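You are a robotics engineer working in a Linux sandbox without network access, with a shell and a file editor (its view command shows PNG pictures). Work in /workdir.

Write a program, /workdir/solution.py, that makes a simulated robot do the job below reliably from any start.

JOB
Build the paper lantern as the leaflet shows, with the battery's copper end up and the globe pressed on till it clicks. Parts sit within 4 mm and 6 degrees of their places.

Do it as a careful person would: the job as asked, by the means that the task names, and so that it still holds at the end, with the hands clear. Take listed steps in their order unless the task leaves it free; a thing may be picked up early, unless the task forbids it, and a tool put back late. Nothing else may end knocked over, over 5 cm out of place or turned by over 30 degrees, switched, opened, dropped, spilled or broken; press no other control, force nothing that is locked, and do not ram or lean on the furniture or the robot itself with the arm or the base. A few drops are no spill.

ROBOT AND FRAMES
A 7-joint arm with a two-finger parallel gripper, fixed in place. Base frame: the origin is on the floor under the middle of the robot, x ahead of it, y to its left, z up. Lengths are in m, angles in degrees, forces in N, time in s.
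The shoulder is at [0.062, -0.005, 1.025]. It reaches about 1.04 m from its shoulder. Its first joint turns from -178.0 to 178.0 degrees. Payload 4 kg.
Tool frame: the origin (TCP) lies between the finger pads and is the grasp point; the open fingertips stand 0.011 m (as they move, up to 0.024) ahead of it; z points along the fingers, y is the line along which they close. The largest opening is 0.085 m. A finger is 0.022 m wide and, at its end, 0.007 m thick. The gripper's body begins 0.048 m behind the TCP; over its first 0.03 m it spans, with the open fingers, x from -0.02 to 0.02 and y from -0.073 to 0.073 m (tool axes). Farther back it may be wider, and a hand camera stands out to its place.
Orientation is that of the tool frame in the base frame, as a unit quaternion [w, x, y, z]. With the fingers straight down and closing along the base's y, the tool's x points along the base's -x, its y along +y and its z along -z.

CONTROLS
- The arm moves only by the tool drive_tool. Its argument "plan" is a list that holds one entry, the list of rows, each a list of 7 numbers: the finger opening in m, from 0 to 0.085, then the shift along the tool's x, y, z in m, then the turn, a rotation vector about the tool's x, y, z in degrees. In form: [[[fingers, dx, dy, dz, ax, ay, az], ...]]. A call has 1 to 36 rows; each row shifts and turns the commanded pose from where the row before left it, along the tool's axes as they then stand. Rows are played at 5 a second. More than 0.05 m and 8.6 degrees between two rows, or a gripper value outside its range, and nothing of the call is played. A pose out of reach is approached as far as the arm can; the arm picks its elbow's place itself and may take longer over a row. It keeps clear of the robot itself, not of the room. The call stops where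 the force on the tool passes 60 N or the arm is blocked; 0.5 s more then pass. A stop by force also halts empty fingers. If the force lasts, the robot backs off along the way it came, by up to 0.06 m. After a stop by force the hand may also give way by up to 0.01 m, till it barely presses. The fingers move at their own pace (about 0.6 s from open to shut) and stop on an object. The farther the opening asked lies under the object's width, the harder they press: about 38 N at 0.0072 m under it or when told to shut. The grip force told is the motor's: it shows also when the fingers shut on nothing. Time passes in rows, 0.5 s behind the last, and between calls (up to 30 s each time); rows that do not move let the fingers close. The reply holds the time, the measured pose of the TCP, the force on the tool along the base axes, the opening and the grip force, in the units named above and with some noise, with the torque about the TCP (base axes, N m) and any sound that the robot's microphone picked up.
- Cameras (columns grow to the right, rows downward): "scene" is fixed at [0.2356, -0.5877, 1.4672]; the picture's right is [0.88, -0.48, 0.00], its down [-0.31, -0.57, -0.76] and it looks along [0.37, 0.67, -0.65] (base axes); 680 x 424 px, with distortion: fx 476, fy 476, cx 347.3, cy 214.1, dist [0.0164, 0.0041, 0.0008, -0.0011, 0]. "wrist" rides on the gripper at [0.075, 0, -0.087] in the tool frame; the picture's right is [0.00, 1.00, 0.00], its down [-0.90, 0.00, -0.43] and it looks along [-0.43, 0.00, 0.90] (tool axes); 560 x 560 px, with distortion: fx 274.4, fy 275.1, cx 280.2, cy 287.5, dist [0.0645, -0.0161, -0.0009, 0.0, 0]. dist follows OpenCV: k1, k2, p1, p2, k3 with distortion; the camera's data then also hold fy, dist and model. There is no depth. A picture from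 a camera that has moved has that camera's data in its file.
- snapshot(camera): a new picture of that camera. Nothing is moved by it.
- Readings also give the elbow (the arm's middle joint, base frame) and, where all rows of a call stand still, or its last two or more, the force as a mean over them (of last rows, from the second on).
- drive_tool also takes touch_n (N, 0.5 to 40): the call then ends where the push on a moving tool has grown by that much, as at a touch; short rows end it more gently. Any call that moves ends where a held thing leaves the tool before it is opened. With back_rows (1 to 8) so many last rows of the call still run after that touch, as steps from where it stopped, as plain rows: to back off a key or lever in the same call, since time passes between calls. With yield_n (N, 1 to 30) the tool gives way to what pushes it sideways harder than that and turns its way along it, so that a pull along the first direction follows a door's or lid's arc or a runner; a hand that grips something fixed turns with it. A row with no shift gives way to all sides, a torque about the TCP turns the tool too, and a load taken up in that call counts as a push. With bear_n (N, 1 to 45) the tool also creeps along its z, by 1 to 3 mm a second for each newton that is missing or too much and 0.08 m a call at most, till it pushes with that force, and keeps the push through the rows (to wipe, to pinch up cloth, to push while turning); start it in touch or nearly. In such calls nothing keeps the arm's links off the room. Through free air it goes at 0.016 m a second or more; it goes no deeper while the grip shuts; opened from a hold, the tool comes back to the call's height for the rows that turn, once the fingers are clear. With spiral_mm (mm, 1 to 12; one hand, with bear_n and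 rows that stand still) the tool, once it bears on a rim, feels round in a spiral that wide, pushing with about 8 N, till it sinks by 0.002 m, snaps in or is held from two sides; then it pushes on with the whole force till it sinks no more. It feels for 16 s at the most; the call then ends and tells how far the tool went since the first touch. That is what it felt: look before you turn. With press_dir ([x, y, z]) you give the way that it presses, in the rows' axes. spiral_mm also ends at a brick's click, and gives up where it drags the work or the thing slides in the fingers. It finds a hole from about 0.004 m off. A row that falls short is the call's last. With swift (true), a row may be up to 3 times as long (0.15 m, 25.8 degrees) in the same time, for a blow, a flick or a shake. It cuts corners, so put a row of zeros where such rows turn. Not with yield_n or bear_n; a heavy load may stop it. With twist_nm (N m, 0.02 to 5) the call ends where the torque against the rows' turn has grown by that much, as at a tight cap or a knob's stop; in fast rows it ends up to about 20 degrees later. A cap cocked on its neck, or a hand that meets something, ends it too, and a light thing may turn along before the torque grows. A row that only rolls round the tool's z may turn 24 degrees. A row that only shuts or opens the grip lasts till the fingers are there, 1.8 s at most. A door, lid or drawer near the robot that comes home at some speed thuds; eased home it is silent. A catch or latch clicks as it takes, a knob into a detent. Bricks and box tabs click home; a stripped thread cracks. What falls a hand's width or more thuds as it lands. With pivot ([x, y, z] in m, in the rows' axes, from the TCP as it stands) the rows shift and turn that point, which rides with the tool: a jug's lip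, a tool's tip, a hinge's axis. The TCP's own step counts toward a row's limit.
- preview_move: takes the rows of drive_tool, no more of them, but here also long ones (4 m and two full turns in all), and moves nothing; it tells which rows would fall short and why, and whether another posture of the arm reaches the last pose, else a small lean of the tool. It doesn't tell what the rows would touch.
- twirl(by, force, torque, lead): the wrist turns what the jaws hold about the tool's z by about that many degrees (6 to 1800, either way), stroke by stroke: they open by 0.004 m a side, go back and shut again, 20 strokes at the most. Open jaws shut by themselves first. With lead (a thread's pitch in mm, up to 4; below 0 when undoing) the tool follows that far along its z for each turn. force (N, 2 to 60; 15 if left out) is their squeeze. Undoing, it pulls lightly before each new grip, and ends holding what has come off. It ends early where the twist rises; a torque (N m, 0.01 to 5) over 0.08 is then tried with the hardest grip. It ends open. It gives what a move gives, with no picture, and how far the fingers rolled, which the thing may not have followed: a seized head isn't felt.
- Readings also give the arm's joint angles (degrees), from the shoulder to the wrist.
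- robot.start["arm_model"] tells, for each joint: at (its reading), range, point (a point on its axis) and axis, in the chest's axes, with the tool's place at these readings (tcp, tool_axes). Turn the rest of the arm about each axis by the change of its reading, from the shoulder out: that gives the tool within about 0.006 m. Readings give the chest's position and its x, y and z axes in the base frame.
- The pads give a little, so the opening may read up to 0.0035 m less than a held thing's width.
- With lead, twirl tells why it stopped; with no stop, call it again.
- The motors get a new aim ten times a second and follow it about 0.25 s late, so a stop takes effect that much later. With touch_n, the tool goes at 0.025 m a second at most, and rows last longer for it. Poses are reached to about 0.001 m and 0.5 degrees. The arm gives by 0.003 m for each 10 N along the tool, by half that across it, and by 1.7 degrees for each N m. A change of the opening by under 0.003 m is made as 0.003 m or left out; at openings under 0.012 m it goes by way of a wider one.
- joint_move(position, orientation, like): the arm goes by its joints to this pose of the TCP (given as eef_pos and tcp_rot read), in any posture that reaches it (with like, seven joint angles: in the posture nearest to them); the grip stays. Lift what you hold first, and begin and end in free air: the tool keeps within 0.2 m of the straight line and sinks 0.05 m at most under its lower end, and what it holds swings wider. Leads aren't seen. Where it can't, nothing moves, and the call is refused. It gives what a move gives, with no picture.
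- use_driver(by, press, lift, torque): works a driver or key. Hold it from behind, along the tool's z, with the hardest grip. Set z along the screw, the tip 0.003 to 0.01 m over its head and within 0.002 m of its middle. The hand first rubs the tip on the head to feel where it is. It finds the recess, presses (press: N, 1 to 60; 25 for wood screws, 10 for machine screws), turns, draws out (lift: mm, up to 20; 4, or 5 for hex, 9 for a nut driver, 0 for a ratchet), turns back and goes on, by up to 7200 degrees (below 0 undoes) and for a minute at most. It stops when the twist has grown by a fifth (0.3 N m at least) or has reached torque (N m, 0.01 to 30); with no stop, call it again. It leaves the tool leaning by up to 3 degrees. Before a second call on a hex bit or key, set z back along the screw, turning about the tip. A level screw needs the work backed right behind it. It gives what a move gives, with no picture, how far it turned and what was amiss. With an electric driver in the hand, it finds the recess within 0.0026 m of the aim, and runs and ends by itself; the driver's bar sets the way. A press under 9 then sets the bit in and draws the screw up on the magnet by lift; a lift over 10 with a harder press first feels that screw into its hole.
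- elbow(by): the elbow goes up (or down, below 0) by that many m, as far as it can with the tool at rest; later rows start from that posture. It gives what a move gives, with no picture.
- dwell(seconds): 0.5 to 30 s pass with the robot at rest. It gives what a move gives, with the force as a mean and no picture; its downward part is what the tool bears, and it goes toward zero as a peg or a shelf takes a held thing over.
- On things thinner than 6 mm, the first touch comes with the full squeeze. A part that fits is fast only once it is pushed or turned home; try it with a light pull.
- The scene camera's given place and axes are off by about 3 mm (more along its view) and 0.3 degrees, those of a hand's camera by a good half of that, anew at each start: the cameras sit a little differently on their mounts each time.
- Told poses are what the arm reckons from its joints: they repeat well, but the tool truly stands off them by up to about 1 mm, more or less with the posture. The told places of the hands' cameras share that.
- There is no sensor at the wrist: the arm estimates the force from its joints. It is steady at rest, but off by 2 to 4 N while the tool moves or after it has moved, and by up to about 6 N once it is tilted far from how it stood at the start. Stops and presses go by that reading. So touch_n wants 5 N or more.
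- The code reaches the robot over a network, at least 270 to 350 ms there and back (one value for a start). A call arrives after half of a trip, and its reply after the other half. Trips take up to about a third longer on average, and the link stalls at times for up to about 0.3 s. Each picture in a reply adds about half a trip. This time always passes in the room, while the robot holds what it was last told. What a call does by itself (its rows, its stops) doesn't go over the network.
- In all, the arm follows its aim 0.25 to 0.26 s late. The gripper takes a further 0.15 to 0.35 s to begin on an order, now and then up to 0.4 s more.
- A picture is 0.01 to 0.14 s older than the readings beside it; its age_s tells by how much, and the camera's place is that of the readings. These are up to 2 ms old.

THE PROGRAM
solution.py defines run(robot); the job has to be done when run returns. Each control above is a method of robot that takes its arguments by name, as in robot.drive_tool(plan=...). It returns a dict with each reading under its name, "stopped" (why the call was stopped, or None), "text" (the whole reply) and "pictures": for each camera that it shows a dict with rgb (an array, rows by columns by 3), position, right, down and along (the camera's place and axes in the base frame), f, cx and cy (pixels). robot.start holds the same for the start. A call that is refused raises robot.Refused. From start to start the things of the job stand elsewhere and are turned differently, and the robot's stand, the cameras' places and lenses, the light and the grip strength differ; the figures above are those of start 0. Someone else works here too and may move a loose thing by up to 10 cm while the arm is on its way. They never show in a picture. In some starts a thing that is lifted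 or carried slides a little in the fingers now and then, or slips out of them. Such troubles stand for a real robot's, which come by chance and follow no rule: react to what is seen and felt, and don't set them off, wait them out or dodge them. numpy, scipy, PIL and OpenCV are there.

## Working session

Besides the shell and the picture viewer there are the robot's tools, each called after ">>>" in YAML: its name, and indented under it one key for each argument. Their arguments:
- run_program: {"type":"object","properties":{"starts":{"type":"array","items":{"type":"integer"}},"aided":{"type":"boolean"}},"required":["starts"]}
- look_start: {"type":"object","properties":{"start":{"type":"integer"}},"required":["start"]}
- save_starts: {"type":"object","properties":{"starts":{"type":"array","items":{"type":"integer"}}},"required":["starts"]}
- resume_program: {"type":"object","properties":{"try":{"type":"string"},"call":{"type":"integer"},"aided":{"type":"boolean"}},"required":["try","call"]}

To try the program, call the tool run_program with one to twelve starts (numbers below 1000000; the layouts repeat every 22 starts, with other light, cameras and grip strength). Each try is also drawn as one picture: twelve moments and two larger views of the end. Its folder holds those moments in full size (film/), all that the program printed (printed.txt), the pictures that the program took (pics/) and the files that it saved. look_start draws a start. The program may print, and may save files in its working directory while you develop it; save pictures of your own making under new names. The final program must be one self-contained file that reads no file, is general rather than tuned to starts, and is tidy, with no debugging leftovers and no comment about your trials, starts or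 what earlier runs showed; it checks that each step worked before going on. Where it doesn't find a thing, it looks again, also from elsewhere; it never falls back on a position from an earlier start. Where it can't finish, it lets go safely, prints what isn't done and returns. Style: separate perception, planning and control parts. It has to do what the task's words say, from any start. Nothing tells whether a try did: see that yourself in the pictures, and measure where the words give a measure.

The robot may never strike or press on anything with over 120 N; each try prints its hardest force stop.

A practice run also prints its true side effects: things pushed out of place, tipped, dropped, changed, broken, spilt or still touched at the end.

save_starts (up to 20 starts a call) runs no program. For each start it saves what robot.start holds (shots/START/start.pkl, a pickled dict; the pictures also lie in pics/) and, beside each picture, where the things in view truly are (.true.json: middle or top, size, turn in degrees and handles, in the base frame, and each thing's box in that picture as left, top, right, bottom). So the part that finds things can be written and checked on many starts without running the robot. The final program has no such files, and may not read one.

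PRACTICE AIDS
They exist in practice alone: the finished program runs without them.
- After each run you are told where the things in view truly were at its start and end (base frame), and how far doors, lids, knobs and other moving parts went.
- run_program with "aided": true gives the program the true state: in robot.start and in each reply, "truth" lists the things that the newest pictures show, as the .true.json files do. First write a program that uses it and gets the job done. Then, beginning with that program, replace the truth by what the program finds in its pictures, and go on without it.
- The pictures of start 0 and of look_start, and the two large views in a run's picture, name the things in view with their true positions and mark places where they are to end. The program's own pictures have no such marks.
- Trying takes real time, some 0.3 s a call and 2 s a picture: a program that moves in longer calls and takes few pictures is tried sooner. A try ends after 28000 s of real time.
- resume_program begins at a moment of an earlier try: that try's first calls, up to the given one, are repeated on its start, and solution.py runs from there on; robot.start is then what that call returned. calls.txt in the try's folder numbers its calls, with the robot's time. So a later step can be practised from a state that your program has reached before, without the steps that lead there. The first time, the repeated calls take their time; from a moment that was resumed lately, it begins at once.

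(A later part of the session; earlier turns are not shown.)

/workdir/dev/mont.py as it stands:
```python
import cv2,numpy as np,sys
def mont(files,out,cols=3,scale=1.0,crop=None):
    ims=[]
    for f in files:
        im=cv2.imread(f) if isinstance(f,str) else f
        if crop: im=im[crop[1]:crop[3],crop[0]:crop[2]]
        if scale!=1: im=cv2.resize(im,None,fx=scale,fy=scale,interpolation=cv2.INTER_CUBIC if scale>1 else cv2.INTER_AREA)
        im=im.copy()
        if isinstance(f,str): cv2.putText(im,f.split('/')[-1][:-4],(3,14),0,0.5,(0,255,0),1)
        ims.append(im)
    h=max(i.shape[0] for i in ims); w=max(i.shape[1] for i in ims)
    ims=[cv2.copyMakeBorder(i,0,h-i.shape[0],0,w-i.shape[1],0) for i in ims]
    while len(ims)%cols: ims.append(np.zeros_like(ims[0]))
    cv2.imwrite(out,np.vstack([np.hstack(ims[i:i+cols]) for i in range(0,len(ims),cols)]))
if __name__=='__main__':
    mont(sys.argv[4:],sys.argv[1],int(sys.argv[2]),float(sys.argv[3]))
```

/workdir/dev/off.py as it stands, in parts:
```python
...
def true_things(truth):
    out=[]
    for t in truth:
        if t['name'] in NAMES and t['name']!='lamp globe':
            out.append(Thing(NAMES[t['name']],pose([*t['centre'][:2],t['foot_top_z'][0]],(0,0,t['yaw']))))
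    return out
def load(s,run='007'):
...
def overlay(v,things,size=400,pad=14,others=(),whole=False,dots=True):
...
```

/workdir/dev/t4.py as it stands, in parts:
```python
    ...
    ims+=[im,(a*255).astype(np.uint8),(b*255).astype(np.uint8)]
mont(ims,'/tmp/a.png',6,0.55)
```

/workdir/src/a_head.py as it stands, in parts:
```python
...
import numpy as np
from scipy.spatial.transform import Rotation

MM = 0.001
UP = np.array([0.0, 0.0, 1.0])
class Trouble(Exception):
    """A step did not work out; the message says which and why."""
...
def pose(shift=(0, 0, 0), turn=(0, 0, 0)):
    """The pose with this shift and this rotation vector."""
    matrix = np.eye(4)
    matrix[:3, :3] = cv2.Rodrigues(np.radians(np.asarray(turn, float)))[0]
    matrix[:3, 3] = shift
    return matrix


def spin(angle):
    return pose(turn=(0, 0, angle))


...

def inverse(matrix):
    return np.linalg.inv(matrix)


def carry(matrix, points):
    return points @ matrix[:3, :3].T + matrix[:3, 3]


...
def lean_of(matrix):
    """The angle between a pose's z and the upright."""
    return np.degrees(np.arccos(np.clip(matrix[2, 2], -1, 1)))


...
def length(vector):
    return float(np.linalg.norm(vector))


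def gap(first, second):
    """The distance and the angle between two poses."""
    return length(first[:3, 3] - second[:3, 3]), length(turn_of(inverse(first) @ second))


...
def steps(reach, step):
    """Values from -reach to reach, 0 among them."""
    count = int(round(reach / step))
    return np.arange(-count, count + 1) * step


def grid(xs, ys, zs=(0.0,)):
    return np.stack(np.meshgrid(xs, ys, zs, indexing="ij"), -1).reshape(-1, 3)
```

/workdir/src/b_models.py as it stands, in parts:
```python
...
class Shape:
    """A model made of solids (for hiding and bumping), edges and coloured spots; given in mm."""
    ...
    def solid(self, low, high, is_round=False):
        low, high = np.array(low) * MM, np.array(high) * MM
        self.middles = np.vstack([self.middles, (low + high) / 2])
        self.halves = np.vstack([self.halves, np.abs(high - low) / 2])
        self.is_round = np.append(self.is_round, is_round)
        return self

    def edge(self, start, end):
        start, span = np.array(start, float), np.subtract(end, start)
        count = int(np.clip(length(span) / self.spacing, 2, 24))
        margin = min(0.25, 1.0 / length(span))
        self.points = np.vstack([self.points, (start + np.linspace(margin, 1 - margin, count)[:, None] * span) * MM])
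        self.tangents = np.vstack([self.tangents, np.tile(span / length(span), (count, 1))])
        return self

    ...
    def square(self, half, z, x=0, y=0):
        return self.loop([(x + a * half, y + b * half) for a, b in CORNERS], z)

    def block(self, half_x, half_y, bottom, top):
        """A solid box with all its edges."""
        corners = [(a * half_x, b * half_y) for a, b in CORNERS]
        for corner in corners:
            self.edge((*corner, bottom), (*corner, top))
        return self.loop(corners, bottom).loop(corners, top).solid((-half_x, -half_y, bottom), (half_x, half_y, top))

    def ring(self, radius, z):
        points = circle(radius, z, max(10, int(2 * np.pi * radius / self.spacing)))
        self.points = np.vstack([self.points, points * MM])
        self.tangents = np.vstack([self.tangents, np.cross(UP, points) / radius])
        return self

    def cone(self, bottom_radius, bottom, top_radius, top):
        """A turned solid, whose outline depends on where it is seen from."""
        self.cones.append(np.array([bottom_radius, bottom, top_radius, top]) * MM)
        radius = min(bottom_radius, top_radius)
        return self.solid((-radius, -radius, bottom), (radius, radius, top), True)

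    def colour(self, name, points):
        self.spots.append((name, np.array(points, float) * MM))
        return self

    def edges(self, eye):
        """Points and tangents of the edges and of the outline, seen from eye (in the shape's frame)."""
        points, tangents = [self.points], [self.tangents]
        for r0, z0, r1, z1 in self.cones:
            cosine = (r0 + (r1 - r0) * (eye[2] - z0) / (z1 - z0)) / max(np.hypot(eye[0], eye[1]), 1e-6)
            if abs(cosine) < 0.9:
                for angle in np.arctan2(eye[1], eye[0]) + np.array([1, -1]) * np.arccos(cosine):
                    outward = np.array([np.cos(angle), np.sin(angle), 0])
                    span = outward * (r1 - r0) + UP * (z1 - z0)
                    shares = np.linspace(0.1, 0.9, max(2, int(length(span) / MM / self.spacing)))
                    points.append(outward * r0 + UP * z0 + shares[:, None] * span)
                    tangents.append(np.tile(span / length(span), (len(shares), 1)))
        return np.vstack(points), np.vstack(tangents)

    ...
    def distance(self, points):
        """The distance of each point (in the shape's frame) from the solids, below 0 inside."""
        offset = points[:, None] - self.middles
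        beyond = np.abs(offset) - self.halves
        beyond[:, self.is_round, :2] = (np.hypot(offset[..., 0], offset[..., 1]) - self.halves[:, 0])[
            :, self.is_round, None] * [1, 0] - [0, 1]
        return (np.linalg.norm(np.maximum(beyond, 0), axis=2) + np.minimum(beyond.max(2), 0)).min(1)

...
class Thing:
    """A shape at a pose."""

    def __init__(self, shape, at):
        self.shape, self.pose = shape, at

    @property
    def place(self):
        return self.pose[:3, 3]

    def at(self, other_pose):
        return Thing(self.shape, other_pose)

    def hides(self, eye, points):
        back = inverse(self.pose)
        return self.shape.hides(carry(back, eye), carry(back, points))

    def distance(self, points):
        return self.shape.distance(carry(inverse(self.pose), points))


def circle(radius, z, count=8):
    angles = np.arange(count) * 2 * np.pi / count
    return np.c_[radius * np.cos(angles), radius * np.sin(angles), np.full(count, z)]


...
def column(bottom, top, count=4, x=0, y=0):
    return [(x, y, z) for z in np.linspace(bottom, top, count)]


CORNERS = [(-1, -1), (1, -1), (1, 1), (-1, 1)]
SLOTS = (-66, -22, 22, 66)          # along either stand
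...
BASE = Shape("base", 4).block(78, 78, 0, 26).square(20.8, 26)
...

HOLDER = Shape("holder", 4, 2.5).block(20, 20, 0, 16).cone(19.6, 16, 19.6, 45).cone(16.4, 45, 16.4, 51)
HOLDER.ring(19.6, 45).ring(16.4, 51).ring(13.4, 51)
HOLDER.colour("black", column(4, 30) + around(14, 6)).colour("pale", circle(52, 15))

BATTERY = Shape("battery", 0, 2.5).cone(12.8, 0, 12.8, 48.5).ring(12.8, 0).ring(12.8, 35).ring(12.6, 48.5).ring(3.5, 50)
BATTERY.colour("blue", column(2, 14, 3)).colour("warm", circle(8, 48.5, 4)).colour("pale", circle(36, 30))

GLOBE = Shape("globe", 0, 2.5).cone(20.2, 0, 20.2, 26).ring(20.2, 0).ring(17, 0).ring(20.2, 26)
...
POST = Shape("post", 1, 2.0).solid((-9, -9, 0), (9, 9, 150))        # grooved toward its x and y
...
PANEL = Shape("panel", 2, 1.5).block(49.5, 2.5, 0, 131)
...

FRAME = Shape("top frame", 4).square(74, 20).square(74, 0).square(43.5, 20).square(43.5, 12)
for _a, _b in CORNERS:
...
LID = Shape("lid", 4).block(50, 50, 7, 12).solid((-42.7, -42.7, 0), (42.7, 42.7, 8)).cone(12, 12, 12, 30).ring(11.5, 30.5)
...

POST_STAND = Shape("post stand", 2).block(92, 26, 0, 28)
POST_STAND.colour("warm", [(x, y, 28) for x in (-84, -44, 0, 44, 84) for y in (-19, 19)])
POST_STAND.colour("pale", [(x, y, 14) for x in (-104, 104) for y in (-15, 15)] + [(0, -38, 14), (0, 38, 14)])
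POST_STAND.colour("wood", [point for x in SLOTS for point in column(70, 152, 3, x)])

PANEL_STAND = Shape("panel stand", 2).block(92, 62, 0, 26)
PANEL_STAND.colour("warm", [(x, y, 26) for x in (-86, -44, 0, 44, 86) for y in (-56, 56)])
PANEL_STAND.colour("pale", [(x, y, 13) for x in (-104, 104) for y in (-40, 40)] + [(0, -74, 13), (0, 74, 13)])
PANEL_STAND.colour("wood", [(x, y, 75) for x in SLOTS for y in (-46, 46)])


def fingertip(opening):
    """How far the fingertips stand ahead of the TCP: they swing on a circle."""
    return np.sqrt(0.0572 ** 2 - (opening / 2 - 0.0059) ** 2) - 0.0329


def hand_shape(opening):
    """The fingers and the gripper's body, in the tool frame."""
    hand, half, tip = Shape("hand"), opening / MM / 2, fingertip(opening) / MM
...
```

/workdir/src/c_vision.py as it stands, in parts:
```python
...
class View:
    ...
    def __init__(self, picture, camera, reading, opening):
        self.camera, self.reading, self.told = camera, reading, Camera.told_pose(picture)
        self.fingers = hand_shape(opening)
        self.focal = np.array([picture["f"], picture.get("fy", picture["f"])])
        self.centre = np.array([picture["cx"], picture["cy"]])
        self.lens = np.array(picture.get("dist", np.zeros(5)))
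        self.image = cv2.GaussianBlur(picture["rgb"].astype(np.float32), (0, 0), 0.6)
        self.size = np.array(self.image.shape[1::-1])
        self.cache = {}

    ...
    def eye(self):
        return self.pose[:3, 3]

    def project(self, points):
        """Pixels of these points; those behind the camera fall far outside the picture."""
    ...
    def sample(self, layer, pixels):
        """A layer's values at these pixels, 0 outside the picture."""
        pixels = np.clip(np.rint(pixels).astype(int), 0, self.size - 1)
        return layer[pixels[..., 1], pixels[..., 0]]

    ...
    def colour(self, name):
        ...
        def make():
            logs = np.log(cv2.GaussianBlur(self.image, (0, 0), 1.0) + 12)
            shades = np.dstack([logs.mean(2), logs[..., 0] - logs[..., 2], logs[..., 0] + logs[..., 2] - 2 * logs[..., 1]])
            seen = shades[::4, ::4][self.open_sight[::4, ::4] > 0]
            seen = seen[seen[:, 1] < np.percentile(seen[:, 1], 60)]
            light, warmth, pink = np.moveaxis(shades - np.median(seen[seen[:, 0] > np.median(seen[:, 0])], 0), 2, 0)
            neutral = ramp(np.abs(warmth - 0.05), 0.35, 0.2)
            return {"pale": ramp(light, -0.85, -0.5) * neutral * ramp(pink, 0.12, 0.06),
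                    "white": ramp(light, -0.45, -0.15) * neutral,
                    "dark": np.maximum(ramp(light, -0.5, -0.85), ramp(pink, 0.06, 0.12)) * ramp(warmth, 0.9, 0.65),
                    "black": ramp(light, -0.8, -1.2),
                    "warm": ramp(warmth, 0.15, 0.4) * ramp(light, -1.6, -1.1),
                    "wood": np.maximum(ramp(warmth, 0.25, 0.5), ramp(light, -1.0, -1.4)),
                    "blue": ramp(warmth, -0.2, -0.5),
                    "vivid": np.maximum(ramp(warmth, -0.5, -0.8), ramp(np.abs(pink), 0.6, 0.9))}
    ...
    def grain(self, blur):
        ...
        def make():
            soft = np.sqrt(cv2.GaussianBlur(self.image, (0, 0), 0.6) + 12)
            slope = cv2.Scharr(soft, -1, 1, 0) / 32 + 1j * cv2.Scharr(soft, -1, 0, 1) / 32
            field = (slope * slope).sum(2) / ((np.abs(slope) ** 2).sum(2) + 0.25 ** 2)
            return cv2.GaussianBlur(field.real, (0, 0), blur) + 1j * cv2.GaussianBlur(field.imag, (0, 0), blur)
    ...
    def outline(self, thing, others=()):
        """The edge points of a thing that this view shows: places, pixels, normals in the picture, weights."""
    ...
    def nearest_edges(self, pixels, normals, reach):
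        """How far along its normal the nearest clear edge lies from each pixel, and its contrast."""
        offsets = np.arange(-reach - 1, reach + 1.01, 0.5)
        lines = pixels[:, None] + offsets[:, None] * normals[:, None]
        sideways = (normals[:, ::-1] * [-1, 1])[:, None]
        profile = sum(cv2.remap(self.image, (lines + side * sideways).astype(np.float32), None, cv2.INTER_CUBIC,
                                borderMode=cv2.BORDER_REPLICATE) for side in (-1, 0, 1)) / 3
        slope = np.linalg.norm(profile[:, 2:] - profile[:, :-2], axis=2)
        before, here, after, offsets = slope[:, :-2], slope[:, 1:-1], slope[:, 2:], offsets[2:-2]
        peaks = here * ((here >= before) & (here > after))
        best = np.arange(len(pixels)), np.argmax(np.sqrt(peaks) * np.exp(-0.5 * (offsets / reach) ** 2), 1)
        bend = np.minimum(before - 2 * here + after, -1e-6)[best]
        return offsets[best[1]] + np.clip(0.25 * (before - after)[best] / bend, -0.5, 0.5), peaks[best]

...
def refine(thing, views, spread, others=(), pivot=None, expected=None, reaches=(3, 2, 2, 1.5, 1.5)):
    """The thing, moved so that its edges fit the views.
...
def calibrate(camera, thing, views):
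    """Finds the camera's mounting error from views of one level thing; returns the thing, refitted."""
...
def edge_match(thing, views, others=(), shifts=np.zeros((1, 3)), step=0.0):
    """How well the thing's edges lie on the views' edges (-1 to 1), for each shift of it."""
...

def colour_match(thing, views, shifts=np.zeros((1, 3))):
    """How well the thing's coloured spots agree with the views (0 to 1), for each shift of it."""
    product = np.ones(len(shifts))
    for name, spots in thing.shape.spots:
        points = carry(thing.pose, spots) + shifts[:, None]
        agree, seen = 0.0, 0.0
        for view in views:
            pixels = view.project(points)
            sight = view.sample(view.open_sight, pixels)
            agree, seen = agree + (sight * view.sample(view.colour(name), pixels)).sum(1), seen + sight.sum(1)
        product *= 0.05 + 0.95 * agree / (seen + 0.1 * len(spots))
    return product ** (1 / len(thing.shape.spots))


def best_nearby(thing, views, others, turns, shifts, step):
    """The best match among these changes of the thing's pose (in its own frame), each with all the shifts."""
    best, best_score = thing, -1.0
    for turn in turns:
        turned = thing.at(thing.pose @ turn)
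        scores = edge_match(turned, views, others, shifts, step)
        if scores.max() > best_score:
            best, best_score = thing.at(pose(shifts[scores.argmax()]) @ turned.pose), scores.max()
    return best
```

```bash
cd /workdir && python3 - <<'E'
import re
s=open('src/c_vision.py').read()
s=s.replace('''        self.image = cv2.GaussianBlur(picture["rgb"].astype(np.float32), (0, 0), 0.6)
''','''        self.image = picture["rgb"].astype(np.float32)
        self.light = cv2.GaussianBlur(255 * (self.image / 255) ** 1.8, (0, 0), 0.6)
''')
s=s.replace("cv2.remap(self.image,","cv2.remap(self.light,")
s=s.replace("soft = np.sqrt(cv2.GaussianBlur(self.image, (0, 0), 0.6) + 12)","soft = np.sqrt(cv2.GaussianBlur(self.image, (0, 0), 0.85) + 12)")
s=s.replace("logs = np.log(cv2.GaussianBlur(self.image, (0, 0), 1.0) + 12)","logs = np.log(cv2.GaussianBlur(self.image, (0, 0), 1.1) + 12)")
s=s.replace('''        return offsets[best[1]] + np.clip(0.25 * (before - after)[best] / bend, -0.5, 0.5), peaks[best]''',
'''        contrast = peaks[best] / (1.8 * (profile.mean((1, 2)).clip(2) / 255) ** 0.45)
        return offsets[best[1]] + np.clip(0.25 * (before - after)[best] / bend, -0.5, 0.5), contrast''')
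i=s.index('def colour_match'); j=s.index('def best_nearby')
s=s[:i]+'''def colour_match(shape, poses, views):
    """How well the shape's coloured spots agree with the views (0 to 1) at each pose; 0 if hopeless."""
    product, hopeful = np.ones(len(poses)), np.ones(len(poses), bool)
    for name, spots in shape.spots:
        points = spots @ poses[hopeful, :3, :3].transpose(0, 2, 1) + poses[hopeful, None, :3, 3]
        agree, seen = 0.0, 0.0
        for view in views:
            pixels = view.project(points)
            sight = view.sample(view.open_sight, pixels)
            agree, seen = agree + (sight * view.sample(view.colour(name), pixels)).sum(1), seen + sight.sum(1)
        product[hopeful] *= 0.05 + 0.95 * agree / (seen + 0.2 * len(spots))
        hopeful &= product >= 0.2 * product[hopeful].max()
    return hopeful * product ** (1 / len(shape.spots))


'''+s[j:].rstrip()+'''


LEVEL = (5, 5, 0.5, 0.01, 0.01, 5)      # spread of a thing that stands on the table


def upright_pivot(thing):
    """The frame, in the thing's own, that has its middle for origin and the base frame's axes."""
    return inverse(thing.pose) @ pose(thing.middle)


def settle(thing, views, others=(), reach=0.008, swing=8.0):
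    """The best fit of a thing that rests on the table within reach and swing of this pose, and its score."""
    pivot, step = upright_pivot(thing), max(0.002, reach / 6)
    if thing.shape.folds == 0 and lean_of(thing.pose) % 180 < 1:
        swing = 0
    turns = [pivot @ spin(angle) @ inverse(pivot) for angle in steps(swing, np.degrees(step / thing.shape.radius))]
    thing = best_nearby(thing, views, others, turns, grid(steps(reach, step), steps(reach, step)), step)
    thing = refine(thing, views, LEVEL, others, upright_pivot(thing))
    return thing, edge_match(thing, views, others)[0]


def search(shape, attitudes, views, table, others=(), count=6):
    """The best places of a shape that rests on the table in one of these attitudes: (score, thing), best first."""
    step = np.clip(shape.radius / 5, 0.005, 0.010)
    places = grid(0.6 + steps(0.36, step), 0.05 + steps(0.55, step), [table])
    for other in others:
        places = places[other.distance(places + UP * 0.013) > 0.008]
    turns = [spin(angle) @ attitude for attitude in attitudes for angle in shape.headings(attitude, 1.5 * step)]
    scores = np.array([colour_match(shape, shifted(turn, places), views) for turn in turns])
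    best, found = scores.max(0), []
    for _ in range(count):
        index = best.argmax()
        thing, score = settle(Thing(shape, pose(places[index]) @ turns[scores[:, index].argmax()]), views, others,
                              1.5 * step, 45 if shape is HOLDER else np.degrees(1.5 * step / shape.radius))
        found.append((score * colour_match(shape, thing.pose[None], views)[0] ** 0.5, thing))
        best[np.linalg.norm(places - places[index], axis=1) < 2.5 * step] = 0
    return sorted(found, key=lambda entry: -entry[0])


'''
open('src/c_vision.py','w').write(s)
s=open('src/a_head.py').read()
s=s.replace('''def inverse(''','''def shifted(matrix, shifts):
    """A stack of copies of a pose, one for each shift."""
    stack = np.tile(matrix, (len(shifts), 1, 1))
    stack[:, :3, 3] += shifts
    return stack


def inverse(''')
open('src/a_head.py','w').write(s)
s=open('src/b_models.py').read()
s=s.replace('''    def edges(self, eye):''','''    @property
    def middle(self):
        return ((self.middles - self.halves).min(0) + (self.middles + self.halves).max(0)) / 2

    @property
    def radius(self):
        """Half of the largest extent."""
        return ((self.middles + self.halves).max(0) - self.middle).max()

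    def headings(self, attitude, step):
        """The turns about the upright that look different in this attitude, so fine that no point skips a step."""
        period = 360 if abs(attitude[2, 2]) < 0.99 else 360 / self.folds if self.folds else 1
        return np.linspace(0, period, int(np.ceil(np.radians(period) * self.radius / step)), endpoint=False)

    def edges(self, eye):''')
s=s.replace('''    def at(self, other_pose):''','''    @property
    def middle(self):
        return carry(self.pose, self.shape.middle)

    def at(self, other_pose):''')
s=s.replace('''HOLDER = Shape("holder", 4, 2.5).block(20, 20, 0, 16).cone(19.6, 16, 19.6, 45).cone(16.4, 45, 16.4, 51)
HOLDER.ring(19.6, 45)''','''HOLDER = Shape("holder", 4, 2.5).block(20, 20, 0, 18).cone(19.5, 18, 19.5, 44).cone(16.4, 44, 16.4, 51)
HOLDER.ring(19.5, 44)''')
s=s.replace("ring(12.8, 35).ring(12.6, 48.5)","ring(12.8, 36.5).ring(12.6, 48.2)")
s=s.replace('''BATTERY.colour("blue", column(2, 14, 3)).colour("warm", circle(8, 48.5, 4)).colour("pale", circle(36, 30))''','''BATTERY.colour("warm", circle(8, 48.5, 6)).colour("pale", circle(25, 48)).colour("pale", circle(36, 30))''')
s=s.replace("square(43.5, 12)","square(43.5, 8)")
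open('src/b_models.py','w').write(s)
E
cat > dev/t5.py <<'E'
exec(open('/workdir/dev/off.py').read())
GL=pose((0,0,0.0225),(0,100,0))@pose((0,0,-0.040))
for s in map(int,sys.argv[1:]):
    cam,views,truth,d=load(s)
    T={t['name']:t for t in truth}
    t0=time.time()
    r=search(BASE,[np.eye(4)],views[:3],0.74)
    b=calibrate(cam,r[0][1],views); others=[b]; line=f"{s} base {r[0][0]:.2f}/{max([x[0] for x in r if gap(x[1].pose,r[0][1].pose)[0]>.01]+[0]):.2f}"
    for name,sh,att in (('top frame',FRAME,0),('lantern lid',LID,0),('panel stand',PANEL_STAND,0),('post stand',POST_STAND,0),('lamp holder',HOLDER,0),('lamp globe',GLOBE,1),('battery',BATTERY,0)):
        r=search(sh,[GL if att else np.eye(4)],views,b.place[2],others)
        t=r[0][1]; others.append(t)
        if sh is POST_STAND: others+=[Thing(POST,t.pose@pose((x*MM,0,.006))) for x in SLOTS]
        if sh is PANEL_STAND: others+=[Thing(PANEL,t.pose@pose((x*MM,0,.006),(0,0,90))) for x in SLOTS]
        e=length(t.middle[:2]-T[name]['centre'][:2])*1e3 if name in T else -1
        line+=f" | {sh.name} {r[0][0]:.2f}/{max([x[0] for x in r if length(x[1].middle-t.middle)>.015]+[0]):.2f} e{e:.1f}"
    print(line,round(time.time()-t0))
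E
(python3 dev/t5.py 22 23 24 25 26 27 & python3 dev/t5.py 28 29 30 31 32; wait)
```

```text
28 base 0.73/0.31 | top frame 0.75/0.18 e1.9 | lid 0.73/0.29 e0.4 | panel stand 0.37/0.35 e673.7 | post stand 0.47/0.34 e0.6 | holder 0.66/0.00 e1.1 | globe 0.61/0.20 e0.9 | battery 0.63/0.14 e0.2 40
29 base 0.60/0.27 | top frame 0.75/0.21 e0.6 | lid 0.77/0.32 e1.0 | panel stand 0.34/0.19 e613.6 | post stand 0.38/0.26 e223.5 | holder 0.68/0.22 e0.3 | globe 0.74/0.29 e1.4 | battery 0.58/0.10 e1.1 38
30 base 0.67/0.22 | top frame 0.80/0.20 e0.4 | lid 0.71/0.33 e1.9 | panel stand 0.47/0.40 e748.4 | post stand 0.44/0.27 e0.4 | holder 0.65/0.10 e0.6 | globe 0.68/0.26 e0.6 | battery 0.74/0.20 e1.0 36
31 base 0.62/0.18 | top frame 0.72/0.38 e0.4 | lid 0.62/0.30 e0.8 | panel stand 0.44/0.39 e210.7 | post stand 0.28/0.28 e98.2 | holder 0.68/0.25 e0.1 | globe 0.73/0.28 e0.5 | battery 0.12/0.11 e572.1 35
32 base 0.74/0.17 | top frame 0.76/0.24 e0.1 | lid 0.73/0.24 e0.8 | panel stand 0.36/0.15 e582.8 | post stand 0.42/0.37 e0.7 | holder 0.54/0.23 e0.2 | globe 0.67/0.21 e0.4 | battery 0.73/0.19 e0.3 30
22 base 0.72/0.32 | top frame 0.75/0.39 e0.9 | lid 0.75/0.30 e0.6 | panel stand 0.34/0.17 e595.1 | post stand 0.51/0.22 e1.2 | holder 0.68/0.22 e0.3 | globe 0.74/0.37 e0.7 | battery 0.74/0.19 e1.1 39
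23 base 0.66/0.23 | top frame 0.76/0.42 e1.7 | lid 0.68/0.25 e1.6 | panel stand 0.40/0.06 e609.8 | post stand 0.43/0.32 e596.5 | holder 0.69/0.00 e2.5 | globe 0.67/0.43 e2.0 | battery 0.69/0.13 e1.6 37
24 base 0.71/0.17 | top frame 0.75/0.22 e0.5 | lid 0.72/0.24 e1.0 | panel stand 0.43/0.40 e560.1 | post stand 0.46/0.44 e1.0 | holder 0.69/0.00 e0.1 | globe 0.64/0.25 e0.8 | battery 0.67/0.13 e0.4 34
25 base 0.77/0.25 | top frame 0.73/0.18 e1.4 | lid 0.72/0.23 e1.2 | panel stand 0.37/0.24 e644.8 | post stand 0.50/0.24 e0.8 | holder 0.65/0.20 e0.7 | globe 0.63/0.23 e0.8 | battery 0.76/0.13 e1.1 33
26 base 0.65/0.28 | top frame 0.70/0.40 e0.1 | lid 0.74/0.24 e0.8 | panel stand 0.37/0.33 e203.8 | post stand 0.19/0.18 e93.7 | holder 0.69/0.00 e0.6 | globe 0.30/0.21 e18.0 | battery 0.72/0.13 e0.8 36
27 base 0.57/0.15 | top frame 0.77/0.41 e0.8 | lid 0.73/0.29 e1.0 | panel stand 0.41/0.34 e317.7 | post stand 0.46/0.37 e0.7 | holder 0.70/0.00 e0.8 | globe 0.72/0.32 e0.5 | battery 0.68/0.11 e0.9 36
```

```bash
cd /workdir && cat > dev/t6.py <<'E'
exec(open('/workdir/dev/off.py').read())
ims=[]
for s in (22,23,26,29):
    cam,views,truth,d=load(s)
    T={t['name']:t for t in truth}
    things=true_things(truth)
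    b=calibrate(cam,[t for t in things if t.shape is BASE][0],views)
    st=[]
    for name,sh in (('panel stand',PANEL_STAND),('post stand',POST_STAND)):
        t=Thing(sh,pose([*T[name]['centre'][:2],b.place[2]],(0,0,T[name]['yaw']))); st.append(t)
        print(s,name,T[name]['size'],colour_match(sh,t.pose[None],views),edge_match(t,views),edge_match(t,views,things))
    ims+=[overlay(v,st,450,others=things) for v in views[1:3]]
mont(ims,'/tmp/a.png',4)
E
python3 dev/t6.py
```

```text
22 panel stand [0.184, 0.124, 0.026] [0.539] [0.553] [0.637]
22 post stand [0.184, 0.052, 0.028] [0.727] [0.568] [0.641]
23 panel stand [0.184, 0.124, 0.026] [0.511] [0.526] [0.584]
23 post stand [0.184, 0.052, 0.028] [0.715] [0.539] [0.613]
26 panel stand [0.184, 0.124, 0.026] [0.555] [0.533] [0.64]
26 post stand [0.184, 0.052, 0.028] [0.696] [0.54] [0.687]
29 panel stand [0.184, 0.124, 0.026] [0.528] [0.531] [0.628]
29 post stand [0.184, 0.052, 0.028] [0.58] [0.543] [0.616]
```

View /tmp/a.png

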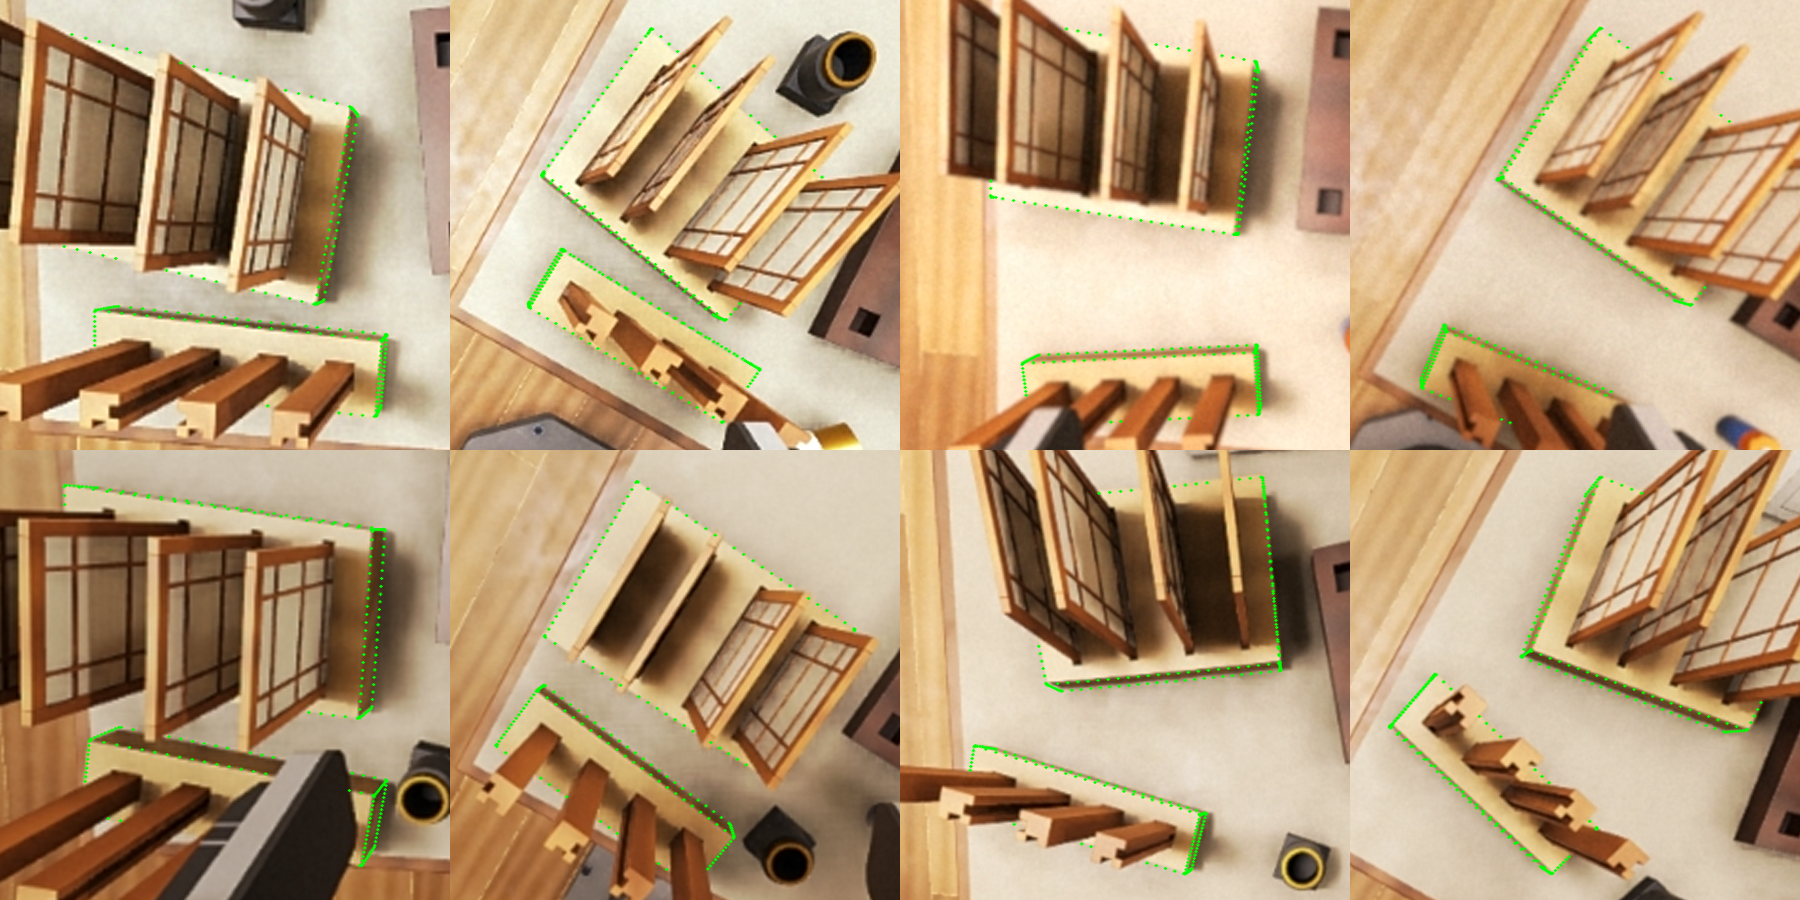

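```bash
cd /workdir && python3 - <<'E'
s=open('src/c_vision.py').read()
s=s.replace('''def search(shape, attitudes, views, table, others=(), count=6):''','''def colour_share(name, points, views):
    """For each point, the mean fit to a colour in the views that show it, and the number of these views."""
    agree, seen = 0.0, 0.0
    for view in views:
        pixels = view.project(points)
        sight = view.sample(view.open_sight, pixels)
        agree, seen = agree + sight * view.sample(view.colour(name), pixels), seen + sight
    return agree / np.maximum(seen, 1), seen


class Table:
    """The table's top: its height, and its outline as the hull of the large pale areas at that height."""

    def __init__(self, views, height):
        self.height = height
        xs, ys = 0.65 + steps(0.45, 0.005), steps(0.75, 0.005)
        cells = grid(xs, ys, [height])
        pale = (colour_share("pale", cells, views)[0] > 0.7).astype(np.uint8).reshape(len(xs), len(ys))
        _, labels, sizes, _ = cv2.connectedComponentsWithStats(cv2.morphologyEx(pale, cv2.MORPH_OPEN, np.ones((3, 3))))
        large = (pale > 0) & (labels > 0) & (sizes[labels, cv2.CC_STAT_AREA] > 250)
        if not large.any():
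            raise Trouble("the table is not to be seen")
        self.sides = ConvexHull(cells[large.ravel(), :2]).equations

    def margin(self, points):
        """How far each point lies inside the outline."""
        return -(points[:, :2] @ self.sides[:, :2].T + self.sides[:, 2]).max(1)

    def places(self, step):
        places = grid(0.62 + steps(0.4, step), steps(0.65, step), [self.height])
        return places[self.margin(places) > -0.01]


def search(shape, attitudes, views, table, others=(), count=6):''')
s=s.replace("places = grid(0.6 + steps(0.36, step), 0.05 + steps(0.55, step), [table])","places = table.places(step)")
open('src/c_vision.py','w').write(s)
s=open('src/a_head.py').read()
s=s.replace("from scipy.spatial.transform","from scipy.spatial import ConvexHull\nfrom scipy.spatial.transform")
open('src/a_head.py','w').write(s)
s=open('src/b_models.py').read()
i=s.index('POST_STAND = '); j=s.index('def fingertip')
s=s[:i]+'''POST_STAND = Shape("post stand", 2).block(92, 26, 0, 28)
PANEL_STAND = Shape("panel stand", 2).block(92, 62, 0, 26)

POST_RACK = Shape("stand with posts", 2).block(92, 26, 0, 28)
POST_RACK.colour("wood", [point for x in SLOTS for point in column(50, 150, 4, x)])
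POST_RACK.colour("pale", [(x, y, 14) for x in (-104, 104) for y in (-15, 15)] + [(0, -40, 14), (0, 40, 14)])
PANEL_RACK = Shape("stand with panels", 2).block(92, 62, 0, 26)
PANEL_RACK.colour("wood", [(x, y, z) for x in SLOTS for y in (-45, 0, 45) for z in (30, 65, 100)])
PANEL_RACK.colour("pale", [(x, y, 13) for x in (-108, 108) for y in (-40, 40)] + [(0, -76, 13), (0, 76, 13)])
for _x in SLOTS:
    POST_RACK.solid((_x - 9, -9, 28), (_x + 9, 9, 156))
    PANEL_RACK.solid((_x - 3, -49.5, 26), (_x + 3, 49.5, 137))
    for _a, _b in CORNERS:
        POST_RACK.edge((_x + 9 * _a, 9 * _b, 30), (_x + 9 * _a, 9 * _b, 100))
        PANEL_RACK.edge((_x + 3 * _a, 49.5 * _b, 28), (_x + 3 * _a, 49.5 * _b, 60))


'''+s[j:]
open('src/b_models.py','w').write(s)
E
cat > dev/t5.py <<'E'
exec(open('/workdir/dev/off.py').read())
GL=pose((0,0,0.0225),(0,100,0))@pose((0,0,-0.040))
for s in map(int,sys.argv[1:]):
    cam,views,truth,d=load(s)
    T={t['name']:t for t in truth}
    t0=time.time()
    tab=Table(views[:3],0.74)
    r=search(BASE,[np.eye(4)],views[:3],tab)
    b=calibrate(cam,r[0][1],views); others=[b]; line=f"{s} base {r[0][0]:.2f}"
    tab=Table(views,b.place[2])
    for name,sh,att in (('top frame',FRAME,0),('lantern lid',LID,0),('panel stand',PANEL_RACK,0),('post stand',POST_RACK,0)):
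        r=search(sh,[GL if att else np.eye(4)],views,tab,others)
        t=r[0][1]; others.append(t)
        e=length(t.middle[:2]-T[name]['centre'][:2])*1e3 if name in T else -1
        line+=f" | {sh.name} {r[0][0]:.2f}/{max([x[0] for x in r if length(x[1].middle-t.middle)>.015]+[0]):.2f} e{e:.1f}"
    print(line,round(time.time()-t0))
E
export OMP_NUM_THREADS=1; (python3 dev/t5.py 22 23 24 25 26 27 & python3 dev/t5.py 28 29 30 31 32; wait)
```

```text
28 base 0.73 | top frame 0.75/0.18 e1.9 | lid 0.73/0.29 e0.4 | stand with panels 0.60/0.31 e0.6 | stand with posts 0.63/0.32 e0.6 21
29 base 0.60 | top frame 0.75/0.21 e0.6 | lid 0.77/0.28 e1.0 | stand with panels 0.25/0.16 e42.0 | stand with posts 0.60/0.31 e1.3 22
30 base 0.67 | top frame 0.80/0.20 e0.4 | lid 0.71/0.33 e1.9 | stand with panels 0.47/0.34 e0.5 | stand with posts 0.63/0.38 e0.4 24
31 base 0.62 | top frame 0.72/0.38 e0.4 | lid 0.62/0.30 e0.8 | stand with panels 0.54/0.25 e0.5 | stand with posts 0.66/0.35 e0.2 24
32 base 0.74 | top frame 0.76/0.24 e0.1 | lid 0.73/0.24 e0.8 | stand with panels 0.35/0.18 e6.8 | stand with posts 0.60/0.36 e0.7 25
22 base 0.72 | top frame 0.75/0.39 e0.9 | lid 0.75/0.28 e0.6 | stand with panels 0.33/0.17 e23.4 | stand with posts 0.68/0.38 e1.1 23
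23 base 0.66 | top frame 0.76/0.42 e1.7 | lid 0.68/0.25 e1.6 | stand with panels 0.50/0.24 e1.6 | stand with posts 0.57/0.28 e1.0 20
24 base 0.71 | top frame 0.75/0.22 e0.5 | lid 0.72/0.24 e1.0 | stand with panels 0.57/0.29 e0.1 | stand with posts 0.61/0.36 e0.9 23
25 base 0.77 | top frame 0.73/0.11 e1.4 | lid 0.72/0.27 e1.2 | stand with panels 0.54/0.33 e0.8 | stand with posts 0.59/0.34 e0.7 24
26 base 0.65 | top frame 0.70/0.40 e0.1 | lid 0.74/0.24 e0.8 | stand with panels 0.18/0.12 e20.7 | stand with posts 0.07/0.06 e51.7 28
27 base 0.57 | top frame 0.77/0.41 e0.8 | lid 0.73/0.23 e1.0 | stand with panels 0.36/0.29 e204.6 | stand with posts 0.15/0.11 e118.7 30
```

```bash
cd /workdir && python3 - <<'E'
import pickle,numpy as np
for s in range(22,33):
    d=pickle.load(open(f'runs/007_start{s}/log.pkl','rb')); T={}
    for l in d['log']:
        for t in l['truth']: T[(t['name'],tuple(t['centre']))]=t
    T=list(T.values()); L=[t for t in T if 'leaflet' in t['name']]
    if not L: print(s,'none'); continue
    l=L[0]; n=np.array([np.cos(np.radians(l['yaw']+90)),np.sin(np.radians(l['yaw']+90))])
    ds=sorted((round(float((np.array(l['centre'][:2])-t['centre'][:2])@n-0.09),3),t['name']) for t in T if t is not l and abs((np.array(l['centre'][:2])-t['centre'][:2])@[-n[1],n[0]])<0.3)
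    print(s,l['centre'],l['size'],l['tilt'],ds[:3])
E
python3 dev/mont.py /tmp/a.png 3 0.8 shots/{11,13,17,18,20,21}/pics/000_scene.png
```

```text
22 [0.96, -0.046, 0.873] [0.42, 0.193, 0.265] 0 [(0.102, 'lamp holder'), (0.181, 'top frame'), (0.186, 'lantern base')]
23 [0.955, -0.081, 0.873] [0.42, 0.193, 0.265] 0 [(0.141, 'top frame'), (0.188, 'lantern base'), (0.217, 'paper panel')]
24 [0.953, 0.019, 0.873] [0.42, 0.193, 0.265] 0 [(0.177, 'lantern base'), (0.261, 'paper panel'), (0.269, 'paper panel')]
25 [0.999, 0.086, 0.873] [0.42, 0.193, 0.265] 0 [(0.153, 'lantern base'), (0.196, 'paper panel'), (0.2, 'paper panel')]
26 [0.84, -0.028, 0.873] [0.42, 0.193, 0.265] 0 [(0.147, 'top frame'), (0.163, 'lantern base'), (0.247, 'paper panel')]
27 [0.963, 0.202, 0.873] [0.42, 0.193, 0.265] 0 [(0.147, 'lamp holder'), (0.166, 'top frame'), (0.174, 'lantern base')]
28 [0.991, -0.107, 0.873] [0.42, 0.193, 0.265] 0 [(0.133, 'lamp holder'), (0.159, 'top frame'), (0.201, 'lantern base')]
29 [0.979, -0.003, 0.873] [0.42, 0.193, 0.265] 0 [(0.095, 'panel stand'), (0.095, 'paper panel'), (0.095, 'paper panel')]
30 [0.931, 0.18, 0.873] [0.42, 0.193, 0.265] 0 [(0.153, 'paper panel'), (0.156, 'paper panel'), (0.158, 'panel stand')]
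31 [0.879, 0.021, 0.873] [0.42, 0.193, 0.265] 0 [(0.132, 'lantern base'), (0.153, 'top frame'), (0.291, 'lamp globe')]
32 [1.008, 0.087, 0.873] [0.42, 0.193, 0.265] 0 [(0.116, 'lamp globe'), (0.145, 'top frame'), (0.178, 'lantern base')]
```

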